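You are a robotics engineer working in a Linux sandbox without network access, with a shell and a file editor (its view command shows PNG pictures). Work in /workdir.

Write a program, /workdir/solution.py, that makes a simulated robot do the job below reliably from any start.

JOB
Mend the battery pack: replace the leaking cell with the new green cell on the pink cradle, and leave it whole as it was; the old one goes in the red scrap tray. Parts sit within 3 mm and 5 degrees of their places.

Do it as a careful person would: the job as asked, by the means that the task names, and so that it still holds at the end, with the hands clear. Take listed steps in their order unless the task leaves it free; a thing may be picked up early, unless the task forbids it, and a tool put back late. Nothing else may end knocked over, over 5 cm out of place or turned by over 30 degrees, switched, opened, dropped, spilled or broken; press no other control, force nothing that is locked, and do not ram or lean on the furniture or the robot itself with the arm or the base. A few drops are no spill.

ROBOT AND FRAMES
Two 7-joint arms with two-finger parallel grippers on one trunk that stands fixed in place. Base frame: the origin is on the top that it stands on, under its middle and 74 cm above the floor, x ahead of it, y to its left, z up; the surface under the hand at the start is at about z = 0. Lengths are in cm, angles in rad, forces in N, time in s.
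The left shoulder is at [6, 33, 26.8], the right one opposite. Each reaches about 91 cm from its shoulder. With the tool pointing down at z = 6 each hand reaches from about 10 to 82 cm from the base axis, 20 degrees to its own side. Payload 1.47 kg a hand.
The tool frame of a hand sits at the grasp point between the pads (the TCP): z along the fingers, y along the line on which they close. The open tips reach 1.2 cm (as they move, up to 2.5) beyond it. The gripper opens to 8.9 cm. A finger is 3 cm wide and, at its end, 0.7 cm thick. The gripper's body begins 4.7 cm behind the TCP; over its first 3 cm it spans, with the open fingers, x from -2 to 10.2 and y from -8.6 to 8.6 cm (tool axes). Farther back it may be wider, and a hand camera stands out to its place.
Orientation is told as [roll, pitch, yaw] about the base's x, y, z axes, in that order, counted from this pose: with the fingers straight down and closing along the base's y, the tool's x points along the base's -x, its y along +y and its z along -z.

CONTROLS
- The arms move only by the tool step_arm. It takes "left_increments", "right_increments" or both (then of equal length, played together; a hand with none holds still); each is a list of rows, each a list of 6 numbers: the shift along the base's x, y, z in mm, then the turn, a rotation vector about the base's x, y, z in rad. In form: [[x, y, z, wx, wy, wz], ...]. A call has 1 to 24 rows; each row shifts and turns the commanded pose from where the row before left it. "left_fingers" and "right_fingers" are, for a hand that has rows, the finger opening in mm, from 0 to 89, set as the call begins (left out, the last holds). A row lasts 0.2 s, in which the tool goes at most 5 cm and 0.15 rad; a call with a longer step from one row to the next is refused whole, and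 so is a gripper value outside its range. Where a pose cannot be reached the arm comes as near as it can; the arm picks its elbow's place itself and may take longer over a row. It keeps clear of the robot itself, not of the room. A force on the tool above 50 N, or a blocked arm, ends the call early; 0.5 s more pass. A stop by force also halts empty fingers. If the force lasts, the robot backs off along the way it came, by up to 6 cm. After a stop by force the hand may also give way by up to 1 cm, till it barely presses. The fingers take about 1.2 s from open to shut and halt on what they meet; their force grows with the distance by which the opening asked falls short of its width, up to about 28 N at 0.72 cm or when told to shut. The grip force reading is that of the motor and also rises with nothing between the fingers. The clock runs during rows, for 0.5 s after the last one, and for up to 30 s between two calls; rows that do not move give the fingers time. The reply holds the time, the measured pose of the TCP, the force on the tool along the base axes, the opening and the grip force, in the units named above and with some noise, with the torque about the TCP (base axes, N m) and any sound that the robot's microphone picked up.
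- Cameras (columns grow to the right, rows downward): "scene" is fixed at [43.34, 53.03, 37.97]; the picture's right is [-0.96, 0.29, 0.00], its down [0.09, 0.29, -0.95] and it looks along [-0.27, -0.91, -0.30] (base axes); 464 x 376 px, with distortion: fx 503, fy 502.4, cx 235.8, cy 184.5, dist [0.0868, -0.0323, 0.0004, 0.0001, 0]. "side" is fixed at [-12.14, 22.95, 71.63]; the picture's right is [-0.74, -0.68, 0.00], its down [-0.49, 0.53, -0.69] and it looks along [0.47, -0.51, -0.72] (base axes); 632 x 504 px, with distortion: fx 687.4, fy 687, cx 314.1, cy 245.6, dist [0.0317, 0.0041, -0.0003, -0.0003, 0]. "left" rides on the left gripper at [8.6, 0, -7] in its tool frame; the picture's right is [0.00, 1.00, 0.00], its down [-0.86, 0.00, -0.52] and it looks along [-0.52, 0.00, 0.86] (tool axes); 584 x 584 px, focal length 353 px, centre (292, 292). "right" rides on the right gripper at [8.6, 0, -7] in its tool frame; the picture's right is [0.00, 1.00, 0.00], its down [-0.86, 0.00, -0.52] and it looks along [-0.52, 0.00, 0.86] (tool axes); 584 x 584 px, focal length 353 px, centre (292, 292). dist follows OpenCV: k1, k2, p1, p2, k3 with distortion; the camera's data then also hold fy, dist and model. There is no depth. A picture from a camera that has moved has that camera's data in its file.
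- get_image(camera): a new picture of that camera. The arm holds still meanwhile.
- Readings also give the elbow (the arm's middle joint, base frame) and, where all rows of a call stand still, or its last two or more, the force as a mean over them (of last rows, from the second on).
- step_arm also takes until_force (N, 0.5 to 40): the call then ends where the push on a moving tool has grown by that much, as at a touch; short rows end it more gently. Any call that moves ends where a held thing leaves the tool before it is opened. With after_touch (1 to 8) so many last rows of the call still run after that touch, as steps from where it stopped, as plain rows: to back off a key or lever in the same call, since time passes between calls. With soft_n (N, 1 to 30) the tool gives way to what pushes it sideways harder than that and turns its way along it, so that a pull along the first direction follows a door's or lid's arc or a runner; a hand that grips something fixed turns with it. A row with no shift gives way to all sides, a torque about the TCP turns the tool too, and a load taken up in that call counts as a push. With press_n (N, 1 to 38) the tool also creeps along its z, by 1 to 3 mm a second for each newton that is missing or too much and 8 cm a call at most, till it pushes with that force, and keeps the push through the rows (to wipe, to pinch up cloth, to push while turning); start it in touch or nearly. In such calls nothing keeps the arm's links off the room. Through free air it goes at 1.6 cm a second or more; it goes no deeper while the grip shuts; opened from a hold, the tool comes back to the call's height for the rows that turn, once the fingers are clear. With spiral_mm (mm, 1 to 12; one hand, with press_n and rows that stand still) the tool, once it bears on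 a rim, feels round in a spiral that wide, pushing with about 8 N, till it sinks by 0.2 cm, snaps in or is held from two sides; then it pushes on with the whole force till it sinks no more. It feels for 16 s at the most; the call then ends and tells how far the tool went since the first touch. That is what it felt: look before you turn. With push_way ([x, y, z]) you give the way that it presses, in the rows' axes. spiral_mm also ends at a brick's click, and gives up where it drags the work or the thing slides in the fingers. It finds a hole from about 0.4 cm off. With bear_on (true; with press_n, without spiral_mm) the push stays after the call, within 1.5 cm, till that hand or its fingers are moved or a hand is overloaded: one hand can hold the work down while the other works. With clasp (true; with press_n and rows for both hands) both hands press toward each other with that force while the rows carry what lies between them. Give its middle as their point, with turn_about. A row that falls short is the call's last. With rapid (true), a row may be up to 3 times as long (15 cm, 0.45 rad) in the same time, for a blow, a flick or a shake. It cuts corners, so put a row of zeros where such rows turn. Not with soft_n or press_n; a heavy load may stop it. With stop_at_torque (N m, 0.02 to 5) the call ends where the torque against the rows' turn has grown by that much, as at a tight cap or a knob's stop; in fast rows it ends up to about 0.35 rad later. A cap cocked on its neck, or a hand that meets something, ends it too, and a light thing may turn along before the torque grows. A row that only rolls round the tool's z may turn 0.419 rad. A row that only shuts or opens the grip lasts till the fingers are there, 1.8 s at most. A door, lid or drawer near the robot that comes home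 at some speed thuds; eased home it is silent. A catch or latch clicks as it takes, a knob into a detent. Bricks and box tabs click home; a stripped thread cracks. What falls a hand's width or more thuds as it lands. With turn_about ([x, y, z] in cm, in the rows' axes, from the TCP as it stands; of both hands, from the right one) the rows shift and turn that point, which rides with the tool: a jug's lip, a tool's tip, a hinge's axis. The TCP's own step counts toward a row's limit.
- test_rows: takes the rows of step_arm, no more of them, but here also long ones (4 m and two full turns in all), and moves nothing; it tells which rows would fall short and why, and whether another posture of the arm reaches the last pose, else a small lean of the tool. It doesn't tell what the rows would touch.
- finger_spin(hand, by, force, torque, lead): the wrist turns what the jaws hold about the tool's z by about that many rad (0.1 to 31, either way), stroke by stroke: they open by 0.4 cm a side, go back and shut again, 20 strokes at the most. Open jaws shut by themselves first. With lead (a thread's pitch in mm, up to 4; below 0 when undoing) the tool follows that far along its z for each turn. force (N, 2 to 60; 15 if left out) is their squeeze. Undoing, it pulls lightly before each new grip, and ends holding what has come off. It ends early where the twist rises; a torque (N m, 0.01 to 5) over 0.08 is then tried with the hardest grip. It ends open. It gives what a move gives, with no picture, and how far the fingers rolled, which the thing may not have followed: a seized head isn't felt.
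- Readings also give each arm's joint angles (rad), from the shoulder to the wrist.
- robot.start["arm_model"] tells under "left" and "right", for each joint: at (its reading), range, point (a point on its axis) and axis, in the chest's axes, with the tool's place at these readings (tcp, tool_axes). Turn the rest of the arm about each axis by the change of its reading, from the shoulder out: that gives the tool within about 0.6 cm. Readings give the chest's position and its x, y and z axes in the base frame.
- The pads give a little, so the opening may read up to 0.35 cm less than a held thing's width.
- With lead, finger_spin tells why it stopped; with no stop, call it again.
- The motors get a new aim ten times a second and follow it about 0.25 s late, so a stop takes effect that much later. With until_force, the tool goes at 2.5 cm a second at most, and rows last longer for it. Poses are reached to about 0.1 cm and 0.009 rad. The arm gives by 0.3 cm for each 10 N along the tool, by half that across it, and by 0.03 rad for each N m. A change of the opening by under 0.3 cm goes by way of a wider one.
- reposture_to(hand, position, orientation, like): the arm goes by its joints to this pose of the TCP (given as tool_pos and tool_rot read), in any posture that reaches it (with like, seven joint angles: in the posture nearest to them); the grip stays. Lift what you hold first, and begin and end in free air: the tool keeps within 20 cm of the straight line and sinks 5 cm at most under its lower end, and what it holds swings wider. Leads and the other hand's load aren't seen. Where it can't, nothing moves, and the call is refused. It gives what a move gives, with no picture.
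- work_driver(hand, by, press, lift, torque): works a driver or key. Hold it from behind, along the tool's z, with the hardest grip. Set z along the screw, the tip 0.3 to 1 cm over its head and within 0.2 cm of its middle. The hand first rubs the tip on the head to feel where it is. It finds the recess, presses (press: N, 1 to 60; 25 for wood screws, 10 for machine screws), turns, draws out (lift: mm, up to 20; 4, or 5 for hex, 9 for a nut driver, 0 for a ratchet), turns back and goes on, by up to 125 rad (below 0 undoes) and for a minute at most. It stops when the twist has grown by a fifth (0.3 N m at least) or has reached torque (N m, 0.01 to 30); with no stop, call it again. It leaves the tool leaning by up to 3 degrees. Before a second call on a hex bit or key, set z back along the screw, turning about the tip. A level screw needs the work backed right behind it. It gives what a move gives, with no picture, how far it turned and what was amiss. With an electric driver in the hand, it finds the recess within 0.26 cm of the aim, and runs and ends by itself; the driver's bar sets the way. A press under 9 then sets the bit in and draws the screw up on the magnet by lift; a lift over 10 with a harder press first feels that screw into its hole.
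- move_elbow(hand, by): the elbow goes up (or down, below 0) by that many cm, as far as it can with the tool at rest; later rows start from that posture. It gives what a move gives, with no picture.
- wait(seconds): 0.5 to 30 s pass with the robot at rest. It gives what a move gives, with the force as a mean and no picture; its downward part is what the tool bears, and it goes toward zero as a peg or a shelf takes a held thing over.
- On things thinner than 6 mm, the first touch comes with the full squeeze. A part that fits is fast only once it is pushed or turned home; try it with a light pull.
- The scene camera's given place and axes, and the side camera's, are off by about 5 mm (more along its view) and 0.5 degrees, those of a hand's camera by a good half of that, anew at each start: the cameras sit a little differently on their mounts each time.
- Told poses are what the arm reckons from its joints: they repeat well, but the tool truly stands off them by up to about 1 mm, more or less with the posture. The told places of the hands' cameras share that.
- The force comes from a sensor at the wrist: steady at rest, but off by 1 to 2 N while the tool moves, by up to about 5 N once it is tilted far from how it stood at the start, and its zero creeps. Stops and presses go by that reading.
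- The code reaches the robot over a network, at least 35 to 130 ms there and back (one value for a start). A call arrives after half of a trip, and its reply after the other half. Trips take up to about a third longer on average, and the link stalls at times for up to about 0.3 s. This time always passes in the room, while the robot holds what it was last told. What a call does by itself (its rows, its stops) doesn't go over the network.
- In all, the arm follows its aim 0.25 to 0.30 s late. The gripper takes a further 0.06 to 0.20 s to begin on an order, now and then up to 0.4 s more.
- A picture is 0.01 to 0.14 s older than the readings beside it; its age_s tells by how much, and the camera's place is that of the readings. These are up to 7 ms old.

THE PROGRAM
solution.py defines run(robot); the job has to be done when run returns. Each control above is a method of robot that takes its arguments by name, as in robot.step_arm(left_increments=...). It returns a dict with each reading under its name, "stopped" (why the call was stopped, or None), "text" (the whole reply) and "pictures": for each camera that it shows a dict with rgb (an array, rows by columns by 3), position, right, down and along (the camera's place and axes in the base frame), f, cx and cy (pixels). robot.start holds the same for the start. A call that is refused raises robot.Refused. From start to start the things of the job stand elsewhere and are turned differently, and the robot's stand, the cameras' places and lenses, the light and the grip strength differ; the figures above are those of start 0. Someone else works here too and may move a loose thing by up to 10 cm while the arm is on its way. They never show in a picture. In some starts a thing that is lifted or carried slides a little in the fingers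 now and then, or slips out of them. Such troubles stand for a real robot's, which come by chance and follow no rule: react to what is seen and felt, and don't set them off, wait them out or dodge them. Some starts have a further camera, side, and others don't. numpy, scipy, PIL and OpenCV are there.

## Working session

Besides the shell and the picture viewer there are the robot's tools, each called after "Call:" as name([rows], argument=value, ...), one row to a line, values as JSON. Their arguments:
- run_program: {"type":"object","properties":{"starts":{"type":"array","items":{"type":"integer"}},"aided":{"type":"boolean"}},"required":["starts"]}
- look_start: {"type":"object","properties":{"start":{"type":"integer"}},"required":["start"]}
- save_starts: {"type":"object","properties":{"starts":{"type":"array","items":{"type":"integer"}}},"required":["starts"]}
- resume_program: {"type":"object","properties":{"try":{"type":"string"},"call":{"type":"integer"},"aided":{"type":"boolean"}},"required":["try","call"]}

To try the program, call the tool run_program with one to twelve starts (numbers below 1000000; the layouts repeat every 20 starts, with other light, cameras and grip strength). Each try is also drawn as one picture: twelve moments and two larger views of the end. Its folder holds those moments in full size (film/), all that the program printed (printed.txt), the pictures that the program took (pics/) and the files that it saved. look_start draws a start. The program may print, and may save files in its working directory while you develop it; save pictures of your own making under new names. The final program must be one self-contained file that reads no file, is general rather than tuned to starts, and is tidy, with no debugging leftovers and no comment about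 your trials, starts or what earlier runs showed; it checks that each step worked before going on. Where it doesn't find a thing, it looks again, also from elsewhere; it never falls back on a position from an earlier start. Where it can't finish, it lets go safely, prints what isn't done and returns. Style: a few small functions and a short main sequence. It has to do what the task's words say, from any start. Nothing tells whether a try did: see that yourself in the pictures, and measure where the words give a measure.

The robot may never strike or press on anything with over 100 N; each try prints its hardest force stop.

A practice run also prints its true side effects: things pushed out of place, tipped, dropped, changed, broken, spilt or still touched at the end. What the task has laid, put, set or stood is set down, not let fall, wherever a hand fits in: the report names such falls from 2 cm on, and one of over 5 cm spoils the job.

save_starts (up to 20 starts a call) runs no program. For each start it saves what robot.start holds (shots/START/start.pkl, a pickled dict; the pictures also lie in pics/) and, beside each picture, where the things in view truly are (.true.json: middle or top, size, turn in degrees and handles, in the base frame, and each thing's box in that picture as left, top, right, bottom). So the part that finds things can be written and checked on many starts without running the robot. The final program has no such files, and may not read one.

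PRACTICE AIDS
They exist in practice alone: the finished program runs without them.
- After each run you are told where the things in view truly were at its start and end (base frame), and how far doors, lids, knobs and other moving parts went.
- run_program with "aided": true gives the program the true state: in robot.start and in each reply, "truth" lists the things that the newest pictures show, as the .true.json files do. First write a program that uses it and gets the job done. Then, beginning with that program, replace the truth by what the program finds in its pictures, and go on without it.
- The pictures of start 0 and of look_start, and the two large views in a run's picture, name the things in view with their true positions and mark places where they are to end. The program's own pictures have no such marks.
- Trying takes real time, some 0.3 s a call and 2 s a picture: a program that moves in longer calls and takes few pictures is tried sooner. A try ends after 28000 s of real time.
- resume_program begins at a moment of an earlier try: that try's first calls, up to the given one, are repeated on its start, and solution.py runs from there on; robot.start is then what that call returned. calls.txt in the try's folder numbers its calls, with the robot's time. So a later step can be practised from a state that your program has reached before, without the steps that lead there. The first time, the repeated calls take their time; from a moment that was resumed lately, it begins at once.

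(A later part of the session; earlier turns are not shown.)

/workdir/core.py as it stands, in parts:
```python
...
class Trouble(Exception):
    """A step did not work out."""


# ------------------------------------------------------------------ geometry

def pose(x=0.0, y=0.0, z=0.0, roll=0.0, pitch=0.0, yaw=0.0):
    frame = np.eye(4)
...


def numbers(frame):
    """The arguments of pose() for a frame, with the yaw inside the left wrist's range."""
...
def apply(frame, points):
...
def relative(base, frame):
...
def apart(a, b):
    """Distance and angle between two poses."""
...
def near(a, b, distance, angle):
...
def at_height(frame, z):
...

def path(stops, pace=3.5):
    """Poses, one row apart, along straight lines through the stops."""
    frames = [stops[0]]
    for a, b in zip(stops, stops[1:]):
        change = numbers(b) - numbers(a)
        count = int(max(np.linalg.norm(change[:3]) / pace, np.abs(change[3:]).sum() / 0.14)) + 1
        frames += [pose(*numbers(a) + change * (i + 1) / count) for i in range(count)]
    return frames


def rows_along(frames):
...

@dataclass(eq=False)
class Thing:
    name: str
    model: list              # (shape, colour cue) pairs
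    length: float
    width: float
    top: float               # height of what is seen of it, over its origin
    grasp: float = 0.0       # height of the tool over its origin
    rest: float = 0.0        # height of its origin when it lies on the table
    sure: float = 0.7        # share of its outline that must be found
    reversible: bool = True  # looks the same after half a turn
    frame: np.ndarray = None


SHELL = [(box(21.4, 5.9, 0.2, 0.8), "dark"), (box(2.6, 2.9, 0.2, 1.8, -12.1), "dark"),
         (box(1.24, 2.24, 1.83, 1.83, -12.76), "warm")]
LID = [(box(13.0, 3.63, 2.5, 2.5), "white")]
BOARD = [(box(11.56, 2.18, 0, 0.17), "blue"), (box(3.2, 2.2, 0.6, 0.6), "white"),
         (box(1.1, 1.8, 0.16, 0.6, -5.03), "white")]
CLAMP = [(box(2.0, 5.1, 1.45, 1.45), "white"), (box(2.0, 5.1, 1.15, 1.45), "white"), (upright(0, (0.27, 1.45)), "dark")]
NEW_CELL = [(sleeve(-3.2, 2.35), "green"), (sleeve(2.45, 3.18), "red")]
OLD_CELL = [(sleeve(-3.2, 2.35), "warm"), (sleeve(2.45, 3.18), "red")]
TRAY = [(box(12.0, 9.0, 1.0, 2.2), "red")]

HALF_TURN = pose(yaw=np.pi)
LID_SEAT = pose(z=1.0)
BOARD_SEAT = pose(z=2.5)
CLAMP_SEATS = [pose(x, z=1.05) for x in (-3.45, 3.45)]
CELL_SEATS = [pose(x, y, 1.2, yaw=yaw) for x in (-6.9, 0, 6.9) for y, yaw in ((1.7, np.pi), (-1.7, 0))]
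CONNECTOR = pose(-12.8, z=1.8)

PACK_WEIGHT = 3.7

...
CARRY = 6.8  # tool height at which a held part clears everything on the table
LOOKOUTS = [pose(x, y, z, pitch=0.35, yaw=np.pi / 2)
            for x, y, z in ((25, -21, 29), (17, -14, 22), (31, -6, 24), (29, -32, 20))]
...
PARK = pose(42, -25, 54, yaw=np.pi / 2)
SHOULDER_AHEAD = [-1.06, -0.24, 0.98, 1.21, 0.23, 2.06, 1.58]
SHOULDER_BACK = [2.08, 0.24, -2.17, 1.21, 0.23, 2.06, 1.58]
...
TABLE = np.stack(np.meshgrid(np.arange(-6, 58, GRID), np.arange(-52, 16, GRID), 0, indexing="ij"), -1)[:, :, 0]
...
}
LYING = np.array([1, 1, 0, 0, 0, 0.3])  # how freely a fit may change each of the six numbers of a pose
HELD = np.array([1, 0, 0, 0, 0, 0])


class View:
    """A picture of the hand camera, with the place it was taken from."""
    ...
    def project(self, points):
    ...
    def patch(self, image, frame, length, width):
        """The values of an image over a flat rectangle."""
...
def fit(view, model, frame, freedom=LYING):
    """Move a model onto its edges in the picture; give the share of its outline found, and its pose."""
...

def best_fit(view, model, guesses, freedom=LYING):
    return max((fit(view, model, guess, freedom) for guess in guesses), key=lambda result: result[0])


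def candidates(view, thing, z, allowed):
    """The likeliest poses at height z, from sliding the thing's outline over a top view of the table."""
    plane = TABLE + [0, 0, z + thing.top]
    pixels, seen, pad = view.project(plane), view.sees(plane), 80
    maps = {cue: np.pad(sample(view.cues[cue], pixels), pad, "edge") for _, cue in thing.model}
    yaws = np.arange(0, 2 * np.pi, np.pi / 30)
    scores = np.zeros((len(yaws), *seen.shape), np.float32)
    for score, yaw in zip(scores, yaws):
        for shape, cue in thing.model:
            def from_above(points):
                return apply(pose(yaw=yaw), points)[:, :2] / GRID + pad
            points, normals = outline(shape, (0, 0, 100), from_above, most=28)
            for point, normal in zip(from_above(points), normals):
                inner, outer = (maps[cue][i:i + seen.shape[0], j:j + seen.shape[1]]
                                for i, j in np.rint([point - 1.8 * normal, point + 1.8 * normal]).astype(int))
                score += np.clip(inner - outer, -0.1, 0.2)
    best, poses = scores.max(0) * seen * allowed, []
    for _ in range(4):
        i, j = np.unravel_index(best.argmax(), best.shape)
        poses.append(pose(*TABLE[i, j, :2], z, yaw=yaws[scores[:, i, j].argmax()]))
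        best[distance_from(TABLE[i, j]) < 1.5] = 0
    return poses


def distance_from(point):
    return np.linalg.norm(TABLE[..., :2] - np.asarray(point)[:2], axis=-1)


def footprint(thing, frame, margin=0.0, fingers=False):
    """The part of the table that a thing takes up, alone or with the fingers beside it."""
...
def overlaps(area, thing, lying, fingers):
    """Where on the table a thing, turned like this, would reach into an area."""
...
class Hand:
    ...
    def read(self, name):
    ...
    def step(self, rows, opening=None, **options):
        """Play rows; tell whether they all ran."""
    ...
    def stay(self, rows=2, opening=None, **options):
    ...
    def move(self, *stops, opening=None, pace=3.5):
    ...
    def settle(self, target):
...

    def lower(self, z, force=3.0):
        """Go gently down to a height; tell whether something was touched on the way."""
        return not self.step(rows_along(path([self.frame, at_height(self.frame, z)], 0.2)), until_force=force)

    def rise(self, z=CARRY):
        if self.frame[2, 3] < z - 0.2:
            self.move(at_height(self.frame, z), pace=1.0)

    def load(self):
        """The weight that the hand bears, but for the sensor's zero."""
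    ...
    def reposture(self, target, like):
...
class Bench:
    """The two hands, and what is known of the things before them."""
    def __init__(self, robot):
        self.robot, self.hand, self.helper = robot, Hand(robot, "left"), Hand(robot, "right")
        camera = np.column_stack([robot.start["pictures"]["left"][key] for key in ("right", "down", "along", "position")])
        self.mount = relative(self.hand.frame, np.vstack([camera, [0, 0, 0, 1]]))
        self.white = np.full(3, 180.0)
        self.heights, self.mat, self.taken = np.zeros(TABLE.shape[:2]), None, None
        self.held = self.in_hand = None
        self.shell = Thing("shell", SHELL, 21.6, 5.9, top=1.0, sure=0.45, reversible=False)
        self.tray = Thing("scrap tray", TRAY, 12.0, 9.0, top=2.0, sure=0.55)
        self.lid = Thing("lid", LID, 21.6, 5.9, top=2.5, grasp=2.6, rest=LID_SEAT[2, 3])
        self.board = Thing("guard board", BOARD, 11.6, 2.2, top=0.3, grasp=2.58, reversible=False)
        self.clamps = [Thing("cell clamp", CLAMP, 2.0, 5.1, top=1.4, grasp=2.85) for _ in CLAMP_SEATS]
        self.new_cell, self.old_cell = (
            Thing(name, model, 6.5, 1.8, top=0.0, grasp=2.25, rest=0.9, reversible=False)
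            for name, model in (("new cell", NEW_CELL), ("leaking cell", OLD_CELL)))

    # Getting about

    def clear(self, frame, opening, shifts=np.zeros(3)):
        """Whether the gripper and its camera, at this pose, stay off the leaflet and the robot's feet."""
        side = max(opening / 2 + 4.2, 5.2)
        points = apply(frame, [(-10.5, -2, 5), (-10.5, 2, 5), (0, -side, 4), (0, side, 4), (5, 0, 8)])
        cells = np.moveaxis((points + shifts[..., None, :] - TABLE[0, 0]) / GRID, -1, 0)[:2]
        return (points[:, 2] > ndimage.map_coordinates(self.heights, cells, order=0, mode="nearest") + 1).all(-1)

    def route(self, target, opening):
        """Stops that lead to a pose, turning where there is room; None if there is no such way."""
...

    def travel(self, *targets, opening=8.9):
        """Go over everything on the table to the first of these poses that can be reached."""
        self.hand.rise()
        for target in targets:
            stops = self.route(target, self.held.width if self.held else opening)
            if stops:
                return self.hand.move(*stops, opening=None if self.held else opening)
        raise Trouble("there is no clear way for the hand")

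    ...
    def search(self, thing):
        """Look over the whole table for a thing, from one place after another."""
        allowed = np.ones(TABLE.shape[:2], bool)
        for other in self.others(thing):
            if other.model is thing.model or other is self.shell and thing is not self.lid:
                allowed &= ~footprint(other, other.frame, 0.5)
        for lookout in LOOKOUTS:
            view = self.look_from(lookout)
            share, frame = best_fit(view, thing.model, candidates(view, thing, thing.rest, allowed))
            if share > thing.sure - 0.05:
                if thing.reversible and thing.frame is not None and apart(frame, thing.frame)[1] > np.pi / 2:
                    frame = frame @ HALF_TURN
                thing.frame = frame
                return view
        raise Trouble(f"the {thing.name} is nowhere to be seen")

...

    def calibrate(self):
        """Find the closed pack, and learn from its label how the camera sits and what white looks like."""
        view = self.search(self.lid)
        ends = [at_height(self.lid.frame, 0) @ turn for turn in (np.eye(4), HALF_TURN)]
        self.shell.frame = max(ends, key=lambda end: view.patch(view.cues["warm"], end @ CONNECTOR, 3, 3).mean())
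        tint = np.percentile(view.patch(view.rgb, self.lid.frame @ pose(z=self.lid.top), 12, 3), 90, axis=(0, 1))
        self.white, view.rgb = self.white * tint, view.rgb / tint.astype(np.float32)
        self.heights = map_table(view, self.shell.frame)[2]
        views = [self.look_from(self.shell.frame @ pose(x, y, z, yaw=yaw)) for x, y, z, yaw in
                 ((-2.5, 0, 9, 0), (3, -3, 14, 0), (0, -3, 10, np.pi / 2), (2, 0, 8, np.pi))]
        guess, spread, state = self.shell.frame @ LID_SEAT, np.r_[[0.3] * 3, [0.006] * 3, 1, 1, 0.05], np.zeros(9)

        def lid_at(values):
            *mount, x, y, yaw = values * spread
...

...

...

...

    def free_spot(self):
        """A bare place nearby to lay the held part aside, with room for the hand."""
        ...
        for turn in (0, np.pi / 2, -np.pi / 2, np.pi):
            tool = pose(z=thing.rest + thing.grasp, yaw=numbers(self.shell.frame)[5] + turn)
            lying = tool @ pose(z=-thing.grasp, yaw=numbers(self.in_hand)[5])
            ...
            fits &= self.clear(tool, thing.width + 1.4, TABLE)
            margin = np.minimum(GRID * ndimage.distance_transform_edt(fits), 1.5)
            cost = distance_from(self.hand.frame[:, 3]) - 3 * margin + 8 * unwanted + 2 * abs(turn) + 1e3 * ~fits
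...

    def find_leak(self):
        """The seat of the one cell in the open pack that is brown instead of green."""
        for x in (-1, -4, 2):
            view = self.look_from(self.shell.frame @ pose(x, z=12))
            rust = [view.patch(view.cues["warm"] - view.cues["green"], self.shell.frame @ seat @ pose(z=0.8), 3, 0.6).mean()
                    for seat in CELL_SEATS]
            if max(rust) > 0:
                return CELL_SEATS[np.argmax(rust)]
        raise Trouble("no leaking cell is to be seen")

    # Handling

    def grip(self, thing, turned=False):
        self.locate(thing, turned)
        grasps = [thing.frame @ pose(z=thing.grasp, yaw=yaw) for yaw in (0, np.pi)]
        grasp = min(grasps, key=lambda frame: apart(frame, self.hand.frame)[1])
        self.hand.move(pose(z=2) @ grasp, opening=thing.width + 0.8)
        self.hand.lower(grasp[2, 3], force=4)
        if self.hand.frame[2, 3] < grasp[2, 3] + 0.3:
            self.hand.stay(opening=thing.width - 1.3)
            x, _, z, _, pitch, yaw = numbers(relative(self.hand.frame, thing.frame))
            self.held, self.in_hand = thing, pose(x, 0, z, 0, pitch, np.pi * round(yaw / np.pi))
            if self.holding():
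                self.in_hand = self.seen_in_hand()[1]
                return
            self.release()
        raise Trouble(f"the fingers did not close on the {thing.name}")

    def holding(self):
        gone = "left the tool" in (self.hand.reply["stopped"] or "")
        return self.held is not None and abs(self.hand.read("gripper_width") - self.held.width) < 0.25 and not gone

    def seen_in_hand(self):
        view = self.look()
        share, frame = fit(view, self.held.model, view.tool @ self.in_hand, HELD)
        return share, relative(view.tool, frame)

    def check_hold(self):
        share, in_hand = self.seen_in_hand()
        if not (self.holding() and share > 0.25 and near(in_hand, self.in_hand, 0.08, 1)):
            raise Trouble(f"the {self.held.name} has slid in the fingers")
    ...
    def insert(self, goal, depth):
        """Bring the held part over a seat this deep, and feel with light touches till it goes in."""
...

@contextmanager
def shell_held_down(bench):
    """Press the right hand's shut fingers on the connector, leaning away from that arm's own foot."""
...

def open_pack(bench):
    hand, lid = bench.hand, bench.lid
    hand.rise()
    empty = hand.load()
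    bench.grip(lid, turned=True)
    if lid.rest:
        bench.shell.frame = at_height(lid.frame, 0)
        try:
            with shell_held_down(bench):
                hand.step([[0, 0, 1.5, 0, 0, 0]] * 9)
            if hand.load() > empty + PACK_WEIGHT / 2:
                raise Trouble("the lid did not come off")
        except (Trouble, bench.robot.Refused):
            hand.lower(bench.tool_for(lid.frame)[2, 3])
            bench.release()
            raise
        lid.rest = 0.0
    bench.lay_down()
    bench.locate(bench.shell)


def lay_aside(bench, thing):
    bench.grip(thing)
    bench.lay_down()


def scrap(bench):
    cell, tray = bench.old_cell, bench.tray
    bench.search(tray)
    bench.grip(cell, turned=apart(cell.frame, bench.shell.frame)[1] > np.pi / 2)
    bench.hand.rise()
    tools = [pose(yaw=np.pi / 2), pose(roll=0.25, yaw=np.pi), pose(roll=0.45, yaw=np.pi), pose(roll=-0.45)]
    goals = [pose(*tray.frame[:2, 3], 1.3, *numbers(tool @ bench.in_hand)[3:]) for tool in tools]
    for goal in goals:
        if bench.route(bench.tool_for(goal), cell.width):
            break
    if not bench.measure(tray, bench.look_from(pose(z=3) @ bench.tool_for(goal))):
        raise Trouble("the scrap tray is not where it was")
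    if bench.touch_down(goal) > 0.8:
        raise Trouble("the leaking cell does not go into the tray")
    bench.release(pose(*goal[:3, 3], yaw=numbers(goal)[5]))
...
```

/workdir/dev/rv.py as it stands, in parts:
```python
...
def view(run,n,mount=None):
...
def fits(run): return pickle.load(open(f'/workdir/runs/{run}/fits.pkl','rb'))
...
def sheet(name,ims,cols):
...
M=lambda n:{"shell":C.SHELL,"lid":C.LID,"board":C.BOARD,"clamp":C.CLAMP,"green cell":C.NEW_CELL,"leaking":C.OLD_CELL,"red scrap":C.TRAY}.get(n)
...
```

```bash
cd /workdir && cat > dev/ins2.py <<'E'
import sys,glob,re,numpy as np
for kind in ("install new cell","install cell clamp","install guard board","close_pack"):
    ok=[];bad=[];first=[]
    for d in sorted(sum([glob.glob("runs/"+a) for a in sys.argv[1:]],[])):
        cur=None;n=0
        for l in open(d+"/log.txt"):
            l=" ".join(l.split())
            if " attempt " in l: cur=l.split("attempt ")[1].split(" (")[0]
            if " insert " in l: n=1
            if " lay_down" in l: n=0
            m=re.search(r"-> (-?[\d.]+) ctl \[\s*(\S+)\s+([^\s\]]+)",l)
            if m and cur==kind and n:
                p=(round(100*float(m[3])),round(100*float(m[2])))
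                (ok if float(m[1])<.3 else bad).append(p)
                if n==1: first.append(p)
                n+=1
    print(kind,"first mean (y,x)",np.mean(first,0).round(1),"sd",np.std(first,0).round(1))
    print("  ok y",sorted(p[0] for p in ok),"x range",min(p[1] for p in ok),max(p[1] for p in ok)); print("  bad",sorted(bad))
E
python3 dev/ins2.py '014_*' '013_*'; cat dev/top.py | head -30; ls runs/014_start28/pics | head -3; cat dev/rv.py
```

```text
install new cell first mean (y,x) [-2.1  1.1] sd [3.7 5.1]
  ok y [-4, -3, -2, -2, -2, -1, -1, 0, 0, 0, 0, 5, 6, 8, 8, 9] x range -11 7
  bad [(-21, 6), (-16, 2), (-9, 3), (-8, 0), (-8, 11), (-7, -2), (-7, 0), (-6, -2), (-6, 0), (-5, -1), (-5, 2), (-3, 13), (1, 0), (10, 3), (14, -4)]
install cell clamp first mean (y,x) [-1.  2.] sd [3.  2.6]
  ok y [-9, -6, -5, -5, -4, -4, -3, -2, -2, -2, -2, -2, -1, -1, -1, -1, -1, 0, 1, 1, 1, 1, 1, 2, 2, 2, 3, 3, 6, 7, 9, 11] x range -3 8
  bad [(-2, 4), (-2, 5), (-1, 3)]
install guard board first mean (y,x) [-1.7  1.4] sd [2.6 3.6]
  ok y [-5, -5, -4, -3, -2, -2, -1, -1, 0, 1, 1, 2, 2, 3, 9, 13] x range -8 6
  bad [(-6, 4), (-5, 2), (1, -2)]
close_pack first mean (y,x) [-2.9  1. ] sd [3.9 3.1]
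  ok y [-3, -3, -2, 0, 0, 1, 1, 2, 2, 3, 3, 3, 4, 9, 9] x range -2 8
  bad [(-9, 1), (-9, 5), (-9, 7), (-7, -2), (-5, 1), (-3, 0)]
from rv import *
def top(run,n,pack,s=2):
    v=view(run,n); col=C.sample(v.rgb,v.project(C.TABLE))*v.sees(C.TABLE)[...,None]
    mat,table,h=C.map_table(v,pack)
    a=np.clip(col[...,::-1]*200,0,255).astype(np.uint8); b=np.dstack([mat*200,table*200,np.clip(h*16,0,255)]).astype(np.uint8)
    out=[]
    for im in (a,b):
        im=im.copy(); im[30::50,::3]=255; im[::3,10::50]=255
        out.append(cv2.resize(np.ascontiguousarray(im[::-1,::-1]),None,fx=s,fy=s))
    return out
if __name__=='__main__':
    sheet('a',top('010_start9',7,C.pose(18.3,-16))+top('010_start9',14,C.pose(18.3,-16)),2)
000_left.json
000_left.png
000_right.json
import sys,pickle,glob,cv2,numpy as np
sys.path.insert(0,'/workdir')
import core as C
np.set_printoptions(precision=3,suppress=True,linewidth=200)
_c={}
def view(run,n,mount=None):
    if run not in _c: _c[run]=(pickle.load(open(f'/workdir/runs/{run}/views.pkl','rb')),[f for f in sorted(glob.glob(f'/workdir/runs/{run}/pics/*_left.png')) if '/000_' not in f])
    V,F=_c[run]; meta,a,truth=V[n]; p=dict(meta,rgb=cv2.imread(F[n-1])[...,::-1])
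    v=C.View(p,*a); v.truth=truth; v.raw=p['rgb']
    if abs(v.mount[0,3])<3:
        rel=np.eye(4); rel[:3]=np.column_stack([[0,1,0],[.856,0,.517],[.517,0,-.856],[-8.63,0,6.97]]); v.mount=rel@v.mount
    if mount is not None: v.mount=mount
    return v
def fits(run): return pickle.load(open(f'/workdir/runs/{run}/fits.pkl','rb'))
def draw(view,items,s=2,gain=190,crop=None):
    im=cv2.resize(np.ascontiguousarray(view.raw[...,::-1]),None,fx=s,fy=s,interpolation=cv2.INTER_CUBIC)
    if gain!=190: im=(255*(im/255.)**gain).astype(np.uint8)
    for model,T in items:
        m=C.match_edges(view,model,T,3); e=C.edge_errors(view,m,T)
        for p,ok in zip(view.project(C.apply(T,m[:,:3])),(abs(e)<1.2)&(m[:,7]>0)):
            cv2.circle(im,tuple(int(round(v)) for v in (p+.5)*s-.5),1,(0,255,255) if ok else (255,0,255),-1)
    im=im[::-1,::-1]
    if crop: im=im[crop[1]*s:crop[3]*s,crop[0]*s:crop[2]*s]
    return np.ascontiguousarray(im)
def sheet(name,ims,cols):
    ims=list(ims)
    while len(ims)%cols: ims.append(ims[0]*0)
    cv2.imwrite(f'/workdir/pics/{name}.png',np.vstack([np.hstack(ims[i:i+cols]) for i in range(0,len(ims),cols)]))
M=lambda n:{"shell":C.SHELL,"lid":C.LID,"board":C.BOARD,"clamp":C.CLAMP,"green cell":C.NEW_CELL,"leaking":C.OLD_CELL,"red scrap":C.TRAY}.get(n)
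if __name__=='__main__':
    # rv.py run cols scale x0,y0,x1,y1 views...
    run,cols,s=sys.argv[1],int(sys.argv[2]),int(sys.argv[3]); crop=eval(sys.argv[4]); F=fits(run); ims=[]
    for n in map(int,sys.argv[5:]):
        im=draw(view(run,n),[(M(f[1]),f[3]) for f in F if f[0]==n and M(f[1])],s,crop=crop); cv2.putText(im,f'v{n}',(3,14),0,.5,(0,255,255),1); ims.append(im)
    sheet('a',ims,cols)
```

```bash
cd /workdir && grep -n "survey" -B3 runs/014_start26/log.txt | head; cat > /tmp/a.py <<'E'
import sys; sys.path.insert(0,'/workdir/dev')
from rv import *
ims=[]
for run,n in (('014_start26',8),('014_start26',7),('014_start26',5)):
    v=view(run,n); im=np.ascontiguousarray(v.raw[...,::-1])
    for z,c in ((0,(0,255,255)),(14,(255,0,255))):
      for f in C.ROBOT_FEET:
        for p in v.project(np.array([[f[0]+7.3*np.cos(a),f[1]+7.3*np.sin(a),z] for a in np.arange(0,6.28,.15)]+[[*f,z]])): cv2.circle(im,tuple(int(x) for x in np.clip(p,-999,999)),2,c,-1)
    ims.append(im[::-1,::-1])
s=cv2.imread('/workdir/runs/014_start26/pics/000_scene.png'); ims.append(cv2.resize(s,(584,584)))
sheet('a',ims,2)
E
python3 /tmp/a.py
```

```text
7- 24    28 attempt  search new cell
8- 24    28  search  new cell
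9- 29    35   fit v6 green cell 1.00 (28.36 -27.46 0.90|0.000 0.000 2.877) err [-0.04  0.04  0.  ] yaw 165.0 tilt 0
10: 29    35 attempt  survey
11: 29    35  survey 
```

View /workdir/pics/a.png

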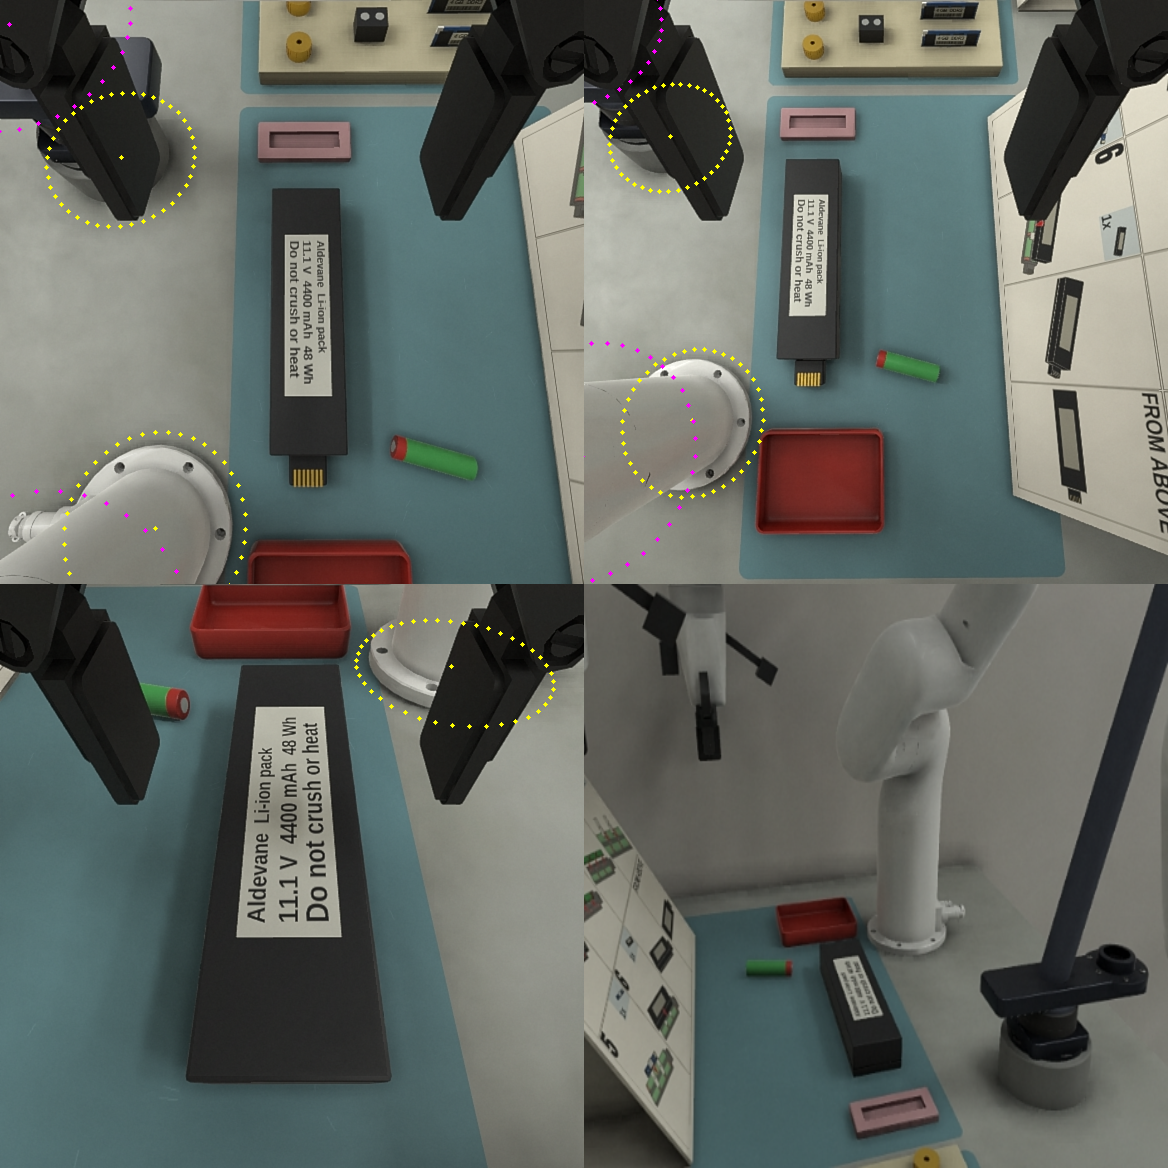

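```bash
cd /workdir && cat > /tmp/a.py <<'E'
import sys; sys.path.insert(0,'/workdir/dev')
from rv import *
import os,time
for d in sorted(glob.glob('/workdir/runs/014_*')):
    run=os.path.basename(d); F=fits(run); V=pickle.load(open(d+'/views.pkl','rb'))
    t=[f for f in F if f[1]=='red scrap'][0]; out=[]
    cell=C.Thing('c',C.OLD_CELL,6.5,1.8,0.0); tray=C.Thing('t',C.TRAY,12,9,2)
    for n in (t[0],max(V)):
        v=view(run,n); s,T=C.fit(v,C.TRAY,t[3])
        p=v.patch(v.cues['warm']-v.cues['red'],T@C.pose(z=1.8),11,8)
        t0=time.time(); sh,fr=C.best_fit(v,C.OLD_CELL,C.candidates(v,cell,1.3,C.footprint(tray,T,-1)))
        out+=['| %.2f'%s,*['%.1f'%((p>th).sum()/100) for th in (0,.1,.2)],'fit %.2f'%sh]
    print(run,*out,'%.2fs'%(time.time()-t0))
E
python3 /tmp/a.py; grep -A3 "insert" runs/014_*/log.txt | grep "fit.*green" | awk '{print $1,$(NF-12),$(NF-11),$(NF-10)}' | cut -c10-70
```

```text
014_start20 | 0.91 0.0 0.0 0.0 fit 0.19 | 0.90 9.1 8.1 5.3 fit 1.00 0.31s
014_start22 | 0.88 0.0 0.0 0.0 fit 0.25 | 0.86 9.0 8.0 6.0 fit 0.83 0.31s
014_start23 | 0.90 0.0 0.0 0.0 fit 0.18 | 0.90 9.5 8.2 3.3 fit 1.00 0.31s
014_start24 | 0.92 0.0 0.0 0.0 fit 0.38 | 0.92 9.3 8.3 6.4 fit 0.86 0.30s
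014_start26 | 0.90 0.0 0.0 0.0 fit 0.33 | 0.91 9.7 8.5 5.1 fit 0.91 0.30s
014_start27 | 0.89 0.0 0.0 0.0 fit 0.44 | 0.89 9.5 8.5 6.5 fit 0.85 0.30s
014_start28 | 0.92 0.0 0.0 0.0 fit 0.28 | 0.00 0.0 0.0 0.0 fit 0.00 0.31s
014_start30 | 0.91 0.0 0.0 0.0 fit 0.32 | 0.91 9.8 8.4 5.1 fit 0.91 0.30s
014_start31 | 0.91 0.0 0.0 0.0 fit 0.18 | 0.92 8.8 7.5 3.6 fit 0.93 0.28s
014_start32 | 0.92 0.0 0.0 0.0 fit 0.40 | 0.92 9.4 8.5 6.5 fit 0.94 0.29s
014_start33 | 0.91 0.0 0.0 0.0 fit 0.21 | 0.91 9.5 8.3 4.8 fit 0.94 0.31s
014_start35 | 0.92 0.0 0.0 0.0 fit 0.24 | 0.92 9.2 8.0 5.6 fit 0.90 0.30s
start20/log.txt-160 2.22|-0.002 -0.004 4.715)
start22/log.txt-159 2.23|-0.002 0.002 4.730)
start23/log.txt-163 -0.002 4.732) err
start24/log.txt-158 2.29|-0.002 -0.002 4.701)
start26/log.txt-163 2.21|0.000 0.002 4.722)
start27/log.txt-159 -0.003 4.711) err
start28/log.txt-162 2.28|-0.002 0.000 4.706)
start30/log.txt-165 2.31|-0.001 -0.003 4.700)
start31/log.txt-158 0.002 4.707) err
start32/log.txt-207 0.001 4.713) err
start33/log.txt-162 -0.001 4.692) err
start35/log.txt-208 2.23|0.004 0.002 4.722)
```

```bash
cd /workdir && cp core.py dev/core_v3.py && python3 - <<'E'
s=open('core.py').read()
def rep(a,b,n=1):
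    global s
    assert s.count(a)>=1,a
    s=s.replace(a,b)
def between(a,b,new):
    global s
    i=s.index(a); j=s.index(b,i) if b else len(s)
    s=s[:i]+new+s[j:]

rep('''    """A step did not work out."""
''','''    """A step did not work out."""


class NoWay(Trouble):
    """The hand cannot get to a pose."""
''')
rep('''def path(stops, pace=3.5):''','''def flat(frame, z):
    return pose(*frame[:2, 3], z, yaw=numbers(frame)[5])


def path(stops, pace=3.5):''')
between('@dataclass(eq=False)','SHELL = [','''@dataclass(eq=False)
class Thing:
    name: str
    model: list               # (shape, colour cue) pairs
    length: float
    width: float
    top: float                # height of what is seen of it, over its origin
    grasp: float = 0.0        # height of the tool over its origin
    levels: tuple = (0.0,)    # heights of its origin on the table and in the pack
    depth: float = 0.0        # how far it sinks into its seat
    sure: float = 0.7         # share of its outline that must be found
    reversible: bool = False  # looks the same after half a turn
    seat: np.ndarray = None   # its place in the shell
    frame: np.ndarray = None  # where it was last seen or put

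    @property
    def askew(self):
        return not np.isclose(self.frame[2, 3], self.levels).any()

    def holds(self, turned=False):
        """Poses of the tool on this thing, the two plain ones first, each with the span between the fingers."""
        places = [(0, 0, self.width), (0, np.pi / 2, self.length)]
        if self.length > 7:
            places = [(share * self.length, 0, self.width) for share in (0, 0.22, -0.22)]
        return [(pose(x, z=self.grasp - TIPS + 1.2 * abs(lean), pitch=lean, yaw=yaw + end) @ pose(z=TIPS), span)
                for lean in (0, 0.35, -0.35) for x, yaw, span in places
                for end in ((np.pi, 0) if turned else (0, np.pi))]


''')
between('HALF_TURN = ','CARRY = ','''HALF_TURN = pose(yaw=np.pi)
CELL_SEATS = [pose(x, y, 1.2, yaw=yaw) for x in (-6.9, 0, 6.9) for y, yaw in ((1.7, np.pi), (-1.7, 0))]
CONNECTOR = pose(-12.8, z=1.8)
PACK_WEIGHT = 3.7  # N

PROBES = [(0.05, 0), (0.13, 0), (-0.03, 0), (0.05, 0.09), (0.05, -0.09), (0.05, 0), (0.22, 0), (-0.12, 0)]
TIPS = 2.5   # reach of the shut fingers beyond the tool point
''')
rep('''LYING = np.array([1, 1, 0, 0, 0, 0.3])  # how freely a fit may change each of the six numbers of a pose
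''','''LYING = np.array([1, 1, 0, 0, 0, 0.3])  # how freely a fit may change each of the six numbers of a pose
ASKEW = np.array([1, 1, 1, 0.1, 0.1, 0.3])
''')
between('def best_fit(','    plane = TABLE','''def candidates(view, thing, z, count):
    """The likeliest poses at height z, from sliding the thing's outline over a top view of the table."""
''')
rep('scores.max(0) * seen * allowed, []\n    for _ in range(4):','scores.max(0) * seen, []\n    for _ in range(count):')
rep('''def distance_from(point):''','''def in_line(view, thing, frame, other):
    """Whether two poses of a thing show at the same place in a picture."""
    eye = view.eye(np.eye(4))
    a, b = (apply(each, [0, 0, thing.top]) - eye for each in (frame, other))
    return np.linalg.norm(np.cross(a, b)) < 0.6 * np.linalg.norm(a)


def distance_from(point):''')
between('    def lower(self, z','    def rise(','''    def feel(self, target, force=3.0):
        """Go gently to a pose; tell whether something was touched on the way."""
        return not self.step(rows_along(path([self.frame, target], 0.2)), until_force=force)

    def lower(self, z, force=3.0):
        return self.feel(at_height(self.frame, z), force)

''')
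between('        self.held = self.in_hand = None','    # Getting about','''        self.held = self.in_hand = self.span = None
        self.shell = Thing("shell", SHELL, 21.6, 5.9, top=1.0, sure=0.48)
        self.tray = Thing("scrap tray", TRAY, 12.0, 9.0, top=2.0, sure=0.55, reversible=True)
        self.lid = Thing("lid", LID, 21.6, 5.9, 2.5, 2.6, (0, 1.0), 0.85, reversible=True, seat=pose(z=1.0))
        self.board = Thing("guard board", BOARD, 11.6, 2.2, 0.3, 2.58, (0, 2.5), 0.6, seat=pose(z=2.5))
        self.clamps = [
            Thing(name, CLAMP, 2.0, 5.1, 1.4, 2.85, (0, 1.05), 2.05, reversible=True, seat=pose(x, z=1.05))
            for name, x in (("first cell clamp", -3.45), ("second cell clamp", 3.45))]
        self.new_cell, self.old_cell = (Thing(name, model, 6.5, 1.8, 0.0, 2.25, (0.9, 1.2), 0.8)
                                        for name, model in (("new cell", NEW_CELL), ("leaking cell", OLD_CELL)))

    def others(self, thing):
        things = (self.shell, self.tray, self.lid, self.board, *self.clamps, self.new_cell, self.old_cell)
        return [other for other in things if other is not thing and other.frame is not None]

''')
between('    def travel(self','    def calibrate(','''    def travel(self, target, opening=8.9):
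        """Go to a pose, over everything on the table."""
        self.hand.rise()
        stops = self.route(target, self.span if self.held else opening)
        if not stops:
            raise NoWay("there is no clear way for the hand")
        self.hand.move(*stops, **({"pace": 2.0} if self.held else {"opening": opening}))

    # Looking

    def look(self):
        picture = self.robot.get_image(camera="left")["pictures"]["left"]
        return View(picture, self.hand.frame, self.hand.read("gripper_width"), self.mount, self.white)

    def look_from(self, target, opening=8.9):
        self.travel(target, opening)
        self.hand.stay(1)
        return self.look()

    def measure(self, thing, view):
        """Correct a thing's pose from a picture; tell whether it is there."""
        share, frame = fit(view, thing.model, thing.frame)
        if share > thing.sure:
            thing.frame = frame
        return share > thing.sure

    def spot(self, thing, view):
        """Find a thing anywhere in a picture, lying flat or else askew on something; tell whether it is there."""
        twins = [other.frame for other in self.others(thing) if other.model is thing.model]
        if thing is self.new_cell and thing.seat is not None:
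            twins = [self.shell.frame @ seat for seat in CELL_SEATS if seat is not thing.seat]
        rest, found = thing.levels[0], []
        for heights, freedom, doubt in ((thing.levels, LYING, 0), (rest + np.arange(0.6, 3.5), ASKEW, 0.06)):
            for z in heights if thing.grasp or freedom is LYING else ():
                for guess in candidates(view, thing, z, 3 + 2 * len(twins)):
                    share, frame = fit(view, thing.model, guess, freedom)
                    possible = -0.4 < frame[2, 3] - rest < 3.8 and frame[2, 2] > 0.75
                    if possible and share > thing.sure and not any(in_line(view, thing, frame, t) for t in twins):
                        found.append((share - doubt, frame))
        if found:
            frame = max(found, key=lambda each: each[0])[1]
            turned = thing.reversible and thing.frame is not None and apart(frame, thing.frame)[1] > np.pi / 2
            thing.frame = frame @ HALF_TURN if turned else frame
        return bool(found)

    def search(self, thing):
        """Look over the whole table for a thing, from one place after another."""
        lookouts = LOOKOUTS
        if thing.frame is not None:
            lookouts = lookouts + [pose(*thing.frame[:2, 3], 14, yaw=yaw) for yaw in np.arange(4) * np.pi / 2]
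        for lookout in lookouts:
            with suppress(NoWay):
                view = self.look_from(lookout)
                if self.spot(thing, view):
                    return view
        raise Trouble(f"the {thing.name} is nowhere to be seen")

    def locate(self, thing, hold, opening=8.9):
        """Bring the hand over a thing and measure its pose from there; search for it if it is gone."""
        for _ in range(5):
            expected = thing.frame
            view = self.look_from(at_height(flat(expected, 0) @ hold, CARRY + 3 * thing.askew), opening)
            if not thing.askew and self.measure(thing, view) or self.spot(thing, view):
                if near(thing.frame, expected, 0.5, 0.15):
                    return view
            elif self.held:
                self.lay_down()
                self.search(thing)
                break
            else:
                self.search(thing)
        raise Trouble(f"the {thing.name} is not where it was")

    def locate_shell(self):
        return self.locate(self.shell, pose(-4.8))

''')
rep('''ends = [at_height(self.lid.frame, 0) @ turn''','''ends = [flat(self.lid.frame, 0) @ turn''')
rep('self.shell.frame @ LID_SEAT, np.r_','self.shell.frame @ self.lid.seat, np.r_')
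between('    def free_spot(self','        for other in self.others(thing):\n            taken','''    def free_spot(self, tried):
        """A bare place nearby to lay the held part aside, with room for the hand."""
        thing = self.held
        taken, kept = self.taken | tried, np.zeros_like(self.taken)
''')
between('            tool = pose(z=thing.rest + thing.grasp','            margin = ','''            lying = pose(z=thing.levels[0], yaw=numbers(self.shell.frame @ thing.seat)[5] + turn)
            fits = handy & ~overlaps(taken, thing, lying, True) & ~overlaps(kept, thing, lying, False)
            fits &= self.clear(self.tool_for(lying), self.span + 1.4, TABLE)
''')
between('    def find_leak(self','@contextmanager','''    def find_leak(self):
        """Find the one cell in the open pack that is brown instead of green, and note where the parts sit."""
        for x in (-1, -4, 2):
            view = self.look_from(self.shell.frame @ pose(x, z=12))
            brown = view.cues["warm"] - view.cues["green"]
            rust = [view.patch(brown, self.shell.frame @ seat @ pose(z=0.8), 3, 0.6).mean() for seat in CELL_SEATS]
            if max(rust) > 0:
                self.old_cell.seat = self.new_cell.seat = CELL_SEATS[np.argmax(rust)]
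                for part in (self.board, *self.clamps, self.old_cell):
                    part.frame = self.shell.frame @ part.seat
                return
        raise Trouble("no leaking cell is to be seen")

    def scrapped(self):
        """Find the tray; tell whether the brown cell shows in it."""
        view = self.search(self.tray)
        return np.mean(view.patch(view.cues["warm"] - view.cues["red"], self.tray.frame @ pose(z=1.8), 11, 8) > 0) > 0.05

    # Handling

    def pinch(self, thing, hold, span):
        """Lower the fingers beside a thing and close them; tell whether they hold it."""
        grasp = thing.frame @ hold
        if not self.route(grasp, span + 0.8):
            return False
        self.hand.move(grasp @ pose(z=2), opening=span + 0.8)
        self.hand.feel(grasp, force=4)
        x, _, z, _, pitch, _ = numbers(relative(self.hand.frame, grasp))
        if z > -0.3:
            self.hand.stay(opening=span - 1.3)
            self.held, self.span, self.in_hand = thing, span, pose(x, z=z, pitch=pitch) @ np.linalg.inv(hold)
            if self.holding():
                self.in_hand = self.seen_in_hand()[1]
                return True
            self.release(thing.frame)
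        return False

    def pick(self, thing, turned=False):
        """Take a thing in the first way that works; tell whether that is a plain hold."""
        for number, (hold, span) in enumerate(thing.holds(turned)):
            with suppress(NoWay):
                self.locate(thing, hold, span + 1.4)
                if self.pinch(thing, hold, span):
                    return number < 2 and not thing.askew
        raise Trouble(f"the fingers cannot get at the {thing.name}")

    def grip(self, thing, turned=False):
        """Take a thing with a plain hold; one that lies awkwardly is first laid down in a better place."""
        for _ in range(3):
            if self.pick(thing, turned):
                return
            self.lay_down()
        raise Trouble(f"there is no good hold on the {thing.name}")

    def holding(self):
        gone = "left the tool" in (self.hand.reply["stopped"] or "")
        return self.held is not None and abs(self.hand.read("gripper_width") - self.span) < 0.25 and not gone

    def seen_in_hand(self):
        view = self.look()
        share, frame = fit(view, self.held.model, view.tool @ self.in_hand, HELD)
        return share, relative(view.tool, frame)

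    def check_hold(self):
        share, in_hand = self.seen_in_hand()
        if not (self.holding() and share > 0.25 and near(in_hand, self.in_hand, 0.08, 1)):
            raise Trouble(f"the {self.held.name} has slid in the fingers")

    def tool_for(self, goal):
        return goal @ np.linalg.inv(self.in_hand)

    def touch_down(self, goal):
        """Lower the held part till it bears; give how far over its goal that is."""
        z = self.tool_for(goal)[2, 3]
        if not (self.hand.lower(z - 0.7) and self.holding()):
            raise Trouble(f"the {self.held.name} did not come to rest")
        return self.hand.frame[2, 3] - z

    def insert(self):
        """Bring the held part over its seat, and feel with light touches till it goes in."""
        part = self.held
        self.locate_shell()
        goals = [self.shell.frame @ pose(x, y) @ part.seat for x, y in PROBES]
        self.travel(at_height(self.tool_for(goals[0]), CARRY))
        if not self.hand.lower(self.tool_for(goals[0])[2, 3] + part.depth + 0.25):
            for goal in goals:
                self.hand.settle(pose(z=part.depth + 0.25) @ self.tool_for(goal))
                self.check_hold()
                if self.touch_down(goal) < 0.25:
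                    part.frame = self.shell.frame @ part.seat
                    return
        raise Trouble(f"the {part.name} does not go into its place")

    def lay_down(self):
        """Lay the held part on the table, at another place if something is in the way."""
        part, tried = self.held, False
        self.travel(at_height(self.tool_for(flat(self.hand.frame @ self.in_hand, 0)), CARRY))
        for slack in (0.75, 0.75, 0.75, 1.5):
            spot = self.free_spot(tried)
            with suppress(NoWay):
                self.travel(at_height(self.tool_for(spot), CARRY))
                if self.touch_down(spot) < slack:
                    return self.release(spot)
            tried |= distance_from(spot[:, 3]) < 1
        raise Trouble(f"the {part.name} cannot be laid aside")

    def release(self, frame):
        self.held.frame, self.held = frame, None
        self.hand.stay(opening=self.span + 0.7)
        self.hand.rise()

    def free_hand(self):
        """After a failed step: lay down what is still held, or note where it was lost, and lift the hand."""
        for _ in range(2):
            if self.holding():
                with suppress(Trouble):
                    self.lay_down()
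        if self.holding():
            self.hand.lower(self.held.grasp - 0.5)
        if self.held:
            self.release(self.hand.frame @ self.in_hand)
        self.hand.rise(CARRY + 3)


# ------------------------------------------------------------------ the steps of the job

def make_room(bench):
    bench.hand.move(at_height(bench.hand.frame, 33), pose(32, -2, 33))
    if not near(bench.helper.frame, PARK, 10, np.pi):
        bench.helper.move(pose(34, -29, 38), opening=0)
    for posture in (SHOULDER_AHEAD, SHOULDER_BACK):
        bench.helper.reposture(PARK, posture)


''')
between('def open_pack(',None,'''def open_pack(bench):
    hand, lid = bench.hand, bench.lid
    empty = hand.load()
    bench.pick(lid, turned=True)
    if near(lid.frame, flat(lid.frame, 0) @ lid.seat, 0.3, 0.05):
        bench.shell.frame = flat(lid.frame, 0)
        try:
            with shell_held_down(bench):
                hand.step([[0, 0, 1.5, 0, 0, 0]] * 9)
            if hand.load() > empty + PACK_WEIGHT / 2:
                raise Trouble("the lid did not come off")
        except (Trouble, bench.robot.Refused):
            hand.lower(bench.tool_for(lid.frame)[2, 3])
            bench.release(lid.frame)
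            raise
    bench.lay_down()
    bench.locate_shell()


def lay_aside(bench, part):
    bench.pick(part)
    bench.lay_down()


def scrap(bench):
    if bench.scrapped():
        return
    cell = bench.old_cell
    bench.grip(cell, turned=cell.seat[0, 0] < 0)
    bench.hand.rise()
    tools = [pose(yaw=np.pi / 2), pose(roll=0.25, yaw=np.pi), pose(roll=0.45, yaw=np.pi), pose(roll=-0.45)]
    goals = [pose(*bench.tray.frame[:2, 3], 1.3, *numbers(tool @ bench.in_hand)[3:]) for tool in tools]
    goal = next((goal for goal in goals if bench.route(bench.tool_for(goal), cell.width)), goals[0])
    bench.travel(pose(z=3) @ bench.tool_for(goal))
    if bench.touch_down(goal) > 0.8:
        raise Trouble("the leaking cell does not go into the tray")
    bench.release(flat(goal, goal[2, 3]))
    if not bench.scrapped():
        raise Trouble("the leaking cell is not in the tray")


def install(bench, part):
    bench.grip(part, turned=part.seat[0, 0] < 0)
    bench.insert()
    bench.release(part.frame)
    view = bench.locate_shell()
    if not (bench.measure(part, view) and near(part.frame, bench.shell.frame @ part.seat, 0.3, 0.08)):
        raise Trouble(f"the {part.name} does not sit in its place")


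def close_pack(bench):
    hand, lid = bench.hand, bench.lid
    empty = hand.load()
    bench.grip(lid)
    if not near(lid.frame, bench.shell.frame @ lid.seat, 0.8, np.pi):
        bench.insert()
    home = hand.frame
    hand.stay(8, press_n=20)
    snapped = "snap" in hand.reply["text"]
    hand.rise(home[2, 3] + 0.5)
    hand.settle(pose(z=0.5) @ home)
    if hand.load() < empty + PACK_WEIGHT / 2 and not snapped:
        raise Trouble("the lid does not snap in")
    hand.lower(home[2, 3] - 0.3, force=PACK_WEIGHT + 1)
    bench.release(lid.frame)


def attempt(bench, step, *arguments):
    """Carry out a step, freeing the hand and beginning it anew after a setback; tell whether it worked."""
    for _ in range(5):
        try:
            step(bench, *arguments)
            return True
        except (Trouble, bench.robot.Refused) as trouble:
            print(f"Setback: {trouble}")
        with suppress(Trouble, bench.robot.Refused):
            bench.free_hand()
    return False


def run(robot):
    bench = Bench(robot)
    covers = [bench.board, *bench.clamps]
    steps = [("make room for the left arm", make_room),
             ("find the pack", Bench.calibrate),
             ("find the new cell", Bench.search, bench.new_cell),
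             ("look over the table", Bench.survey),
             ("open the pack", open_pack),
             ("find the leaking cell", Bench.find_leak),
             *((f"take out the {part.name}", lay_aside, part) for part in covers),
             ("put the leaking cell in the scrap tray", scrap),
             *((f"put in the {part.name}", install, part) for part in [bench.new_cell, *covers[::-1]]),
             ("close the pack", close_pack)]
    while steps and attempt(bench, *steps[0][1:]):
        steps.pop(0)
    attempt(bench, Bench.travel, LOOKOUTS[0])
    print("Not done: " + "; ".join(step[0] for step in steps) if steps else "The pack is mended.")
''')
open('core.py','w').write(s)
E
awk 'length>120{print FILENAME": "FNR}' core.py; wc -l core.py
```

```text
core.py: 409
core.py: 600
833 core.py
```

```bash
cd /workdir && cat > /tmp/a.py <<'E'
import sys; sys.path.insert(0,'/workdir/dev')
from rv import *
import os,collections
R=collections.defaultdict(list)
for d in sorted(glob.glob('/workdir/runs/014_*')):
    run=os.path.basename(d)
    for n,name,sh,T in fits(run):
        if name in('shell','red scrap') or sh<.75: continue
        v=view(run,n); h=v.tool[2,3]
        if v.opening<{'lid':6.2,'clamp':5.4,'board':2.5}.get(name,2.1): continue
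        s,F=C.fit(v,M(name),T,C.ASKEW); e=C.numbers(C.relative(T,F))
        R[name,round(T[2,3],1),'near' if h<8 else 'far'].append([s-sh,*e[[0,2,3,4]]])
for k,v in sorted(R.items()): print(k,len(v),'dshare,x,z,roll,pitch mean',np.mean(v,0).round(2),'sd',np.std(v,0).round(2),'max',np.abs(v).max(0).round(2))
E
python3 /tmp/a.py | sed 's/np.float64//'
```

```text
('board', (0.0), 'near') 12 dshare,x,z,roll,pitch mean [ 0.    0.03 -0.05  0.   -0.01] sd [0.01 0.01 0.02 0.   0.  ] max [0.05 0.05 0.1  0.01 0.01]
('board', (2.5), 'near') 24 dshare,x,z,roll,pitch mean [ 0.  0. -0.  0.  0.] sd [0.01 0.03 0.03 0.   0.  ] max [0.03 0.06 0.06 0.01 0.01]
('clamp', (0.0), 'near') 24 dshare,x,z,roll,pitch mean [-0.01  0.   -0.03 -0.    0.02] sd [0.01 0.02 0.03 0.01 0.01] max [0.04 0.05 0.08 0.02 0.03]
('clamp', (1.0), 'near') 48 dshare,x,z,roll,pitch mean [-0.01  0.03 -0.03 -0.    0.  ] sd [0.01 0.05 0.03 0.01 0.01] max [0.03 0.15 0.1  0.01 0.02]
('green cell', (0.9), 'far') 12 dshare,x,z,roll,pitch mean [ 0.   -0.07 -0.34 -0.    0.03] sd [0.04 0.13 0.17 0.02 0.03] max [0.09 0.32 0.71 0.04 0.09]
('green cell', (0.9), 'near') 12 dshare,x,z,roll,pitch mean [ 0.   -0.01 -0.02 -0.07  0.  ] sd [0.01 0.06 0.08 0.27 0.01] max [0.03 0.1  0.13 0.5  0.02]
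('green cell', (1.2), 'near') 12 dshare,x,z,roll,pitch mean [-0.    0.22  0.2   0.02 -0.01] sd [0.02 0.08 0.07 0.04 0.01] max [0.03 0.43 0.37 0.08 0.02]
('leaking', (0.9), 'near') 4 dshare,x,z,roll,pitch mean [ 0.02 -0.05 -0.09 -0.16 -0.  ] sd [0.03 0.   0.01 0.15 0.  ] max [0.06 0.05 0.1  0.34 0.01]
('leaking', (1.2), 'near') 12 dshare,x,z,roll,pitch mean [-0.    0.17  0.23  0.01 -0.02] sd [0.04 0.07 0.09 0.13 0.01] max [0.08 0.26 0.36 0.32 0.04]
('lid', (0.0), 'far') 2 dshare,x,z,roll,pitch mean [ 0.   -0.29  0.59  0.02  0.01] sd [0.   0.09 0.06 0.02 0.  ] max [0.   0.38 0.64 0.04 0.01]
('lid', (0.0), 'near') 11 dshare,x,z,roll,pitch mean [ 0.   -0.    0.03  0.   -0.  ] sd [0.01 0.01 0.02 0.   0.  ] max [0.02 0.02 0.09 0.01 0.01]
('lid', (1.0), 'far') 12 dshare,x,z,roll,pitch mean [ 0.01 -0.13  0.35 -0.    0.01] sd [0.03 0.12 0.31 0.01 0.01] max [0.1  0.29 0.74 0.02 0.04]
('lid', (1.0), 'near') 12 dshare,x,z,roll,pitch mean [ 0.   -0.01 -0.01  0.    0.  ] sd [0.   0.01 0.02 0.01 0.  ] max [0.   0.03 0.05 0.01 0.01]
```

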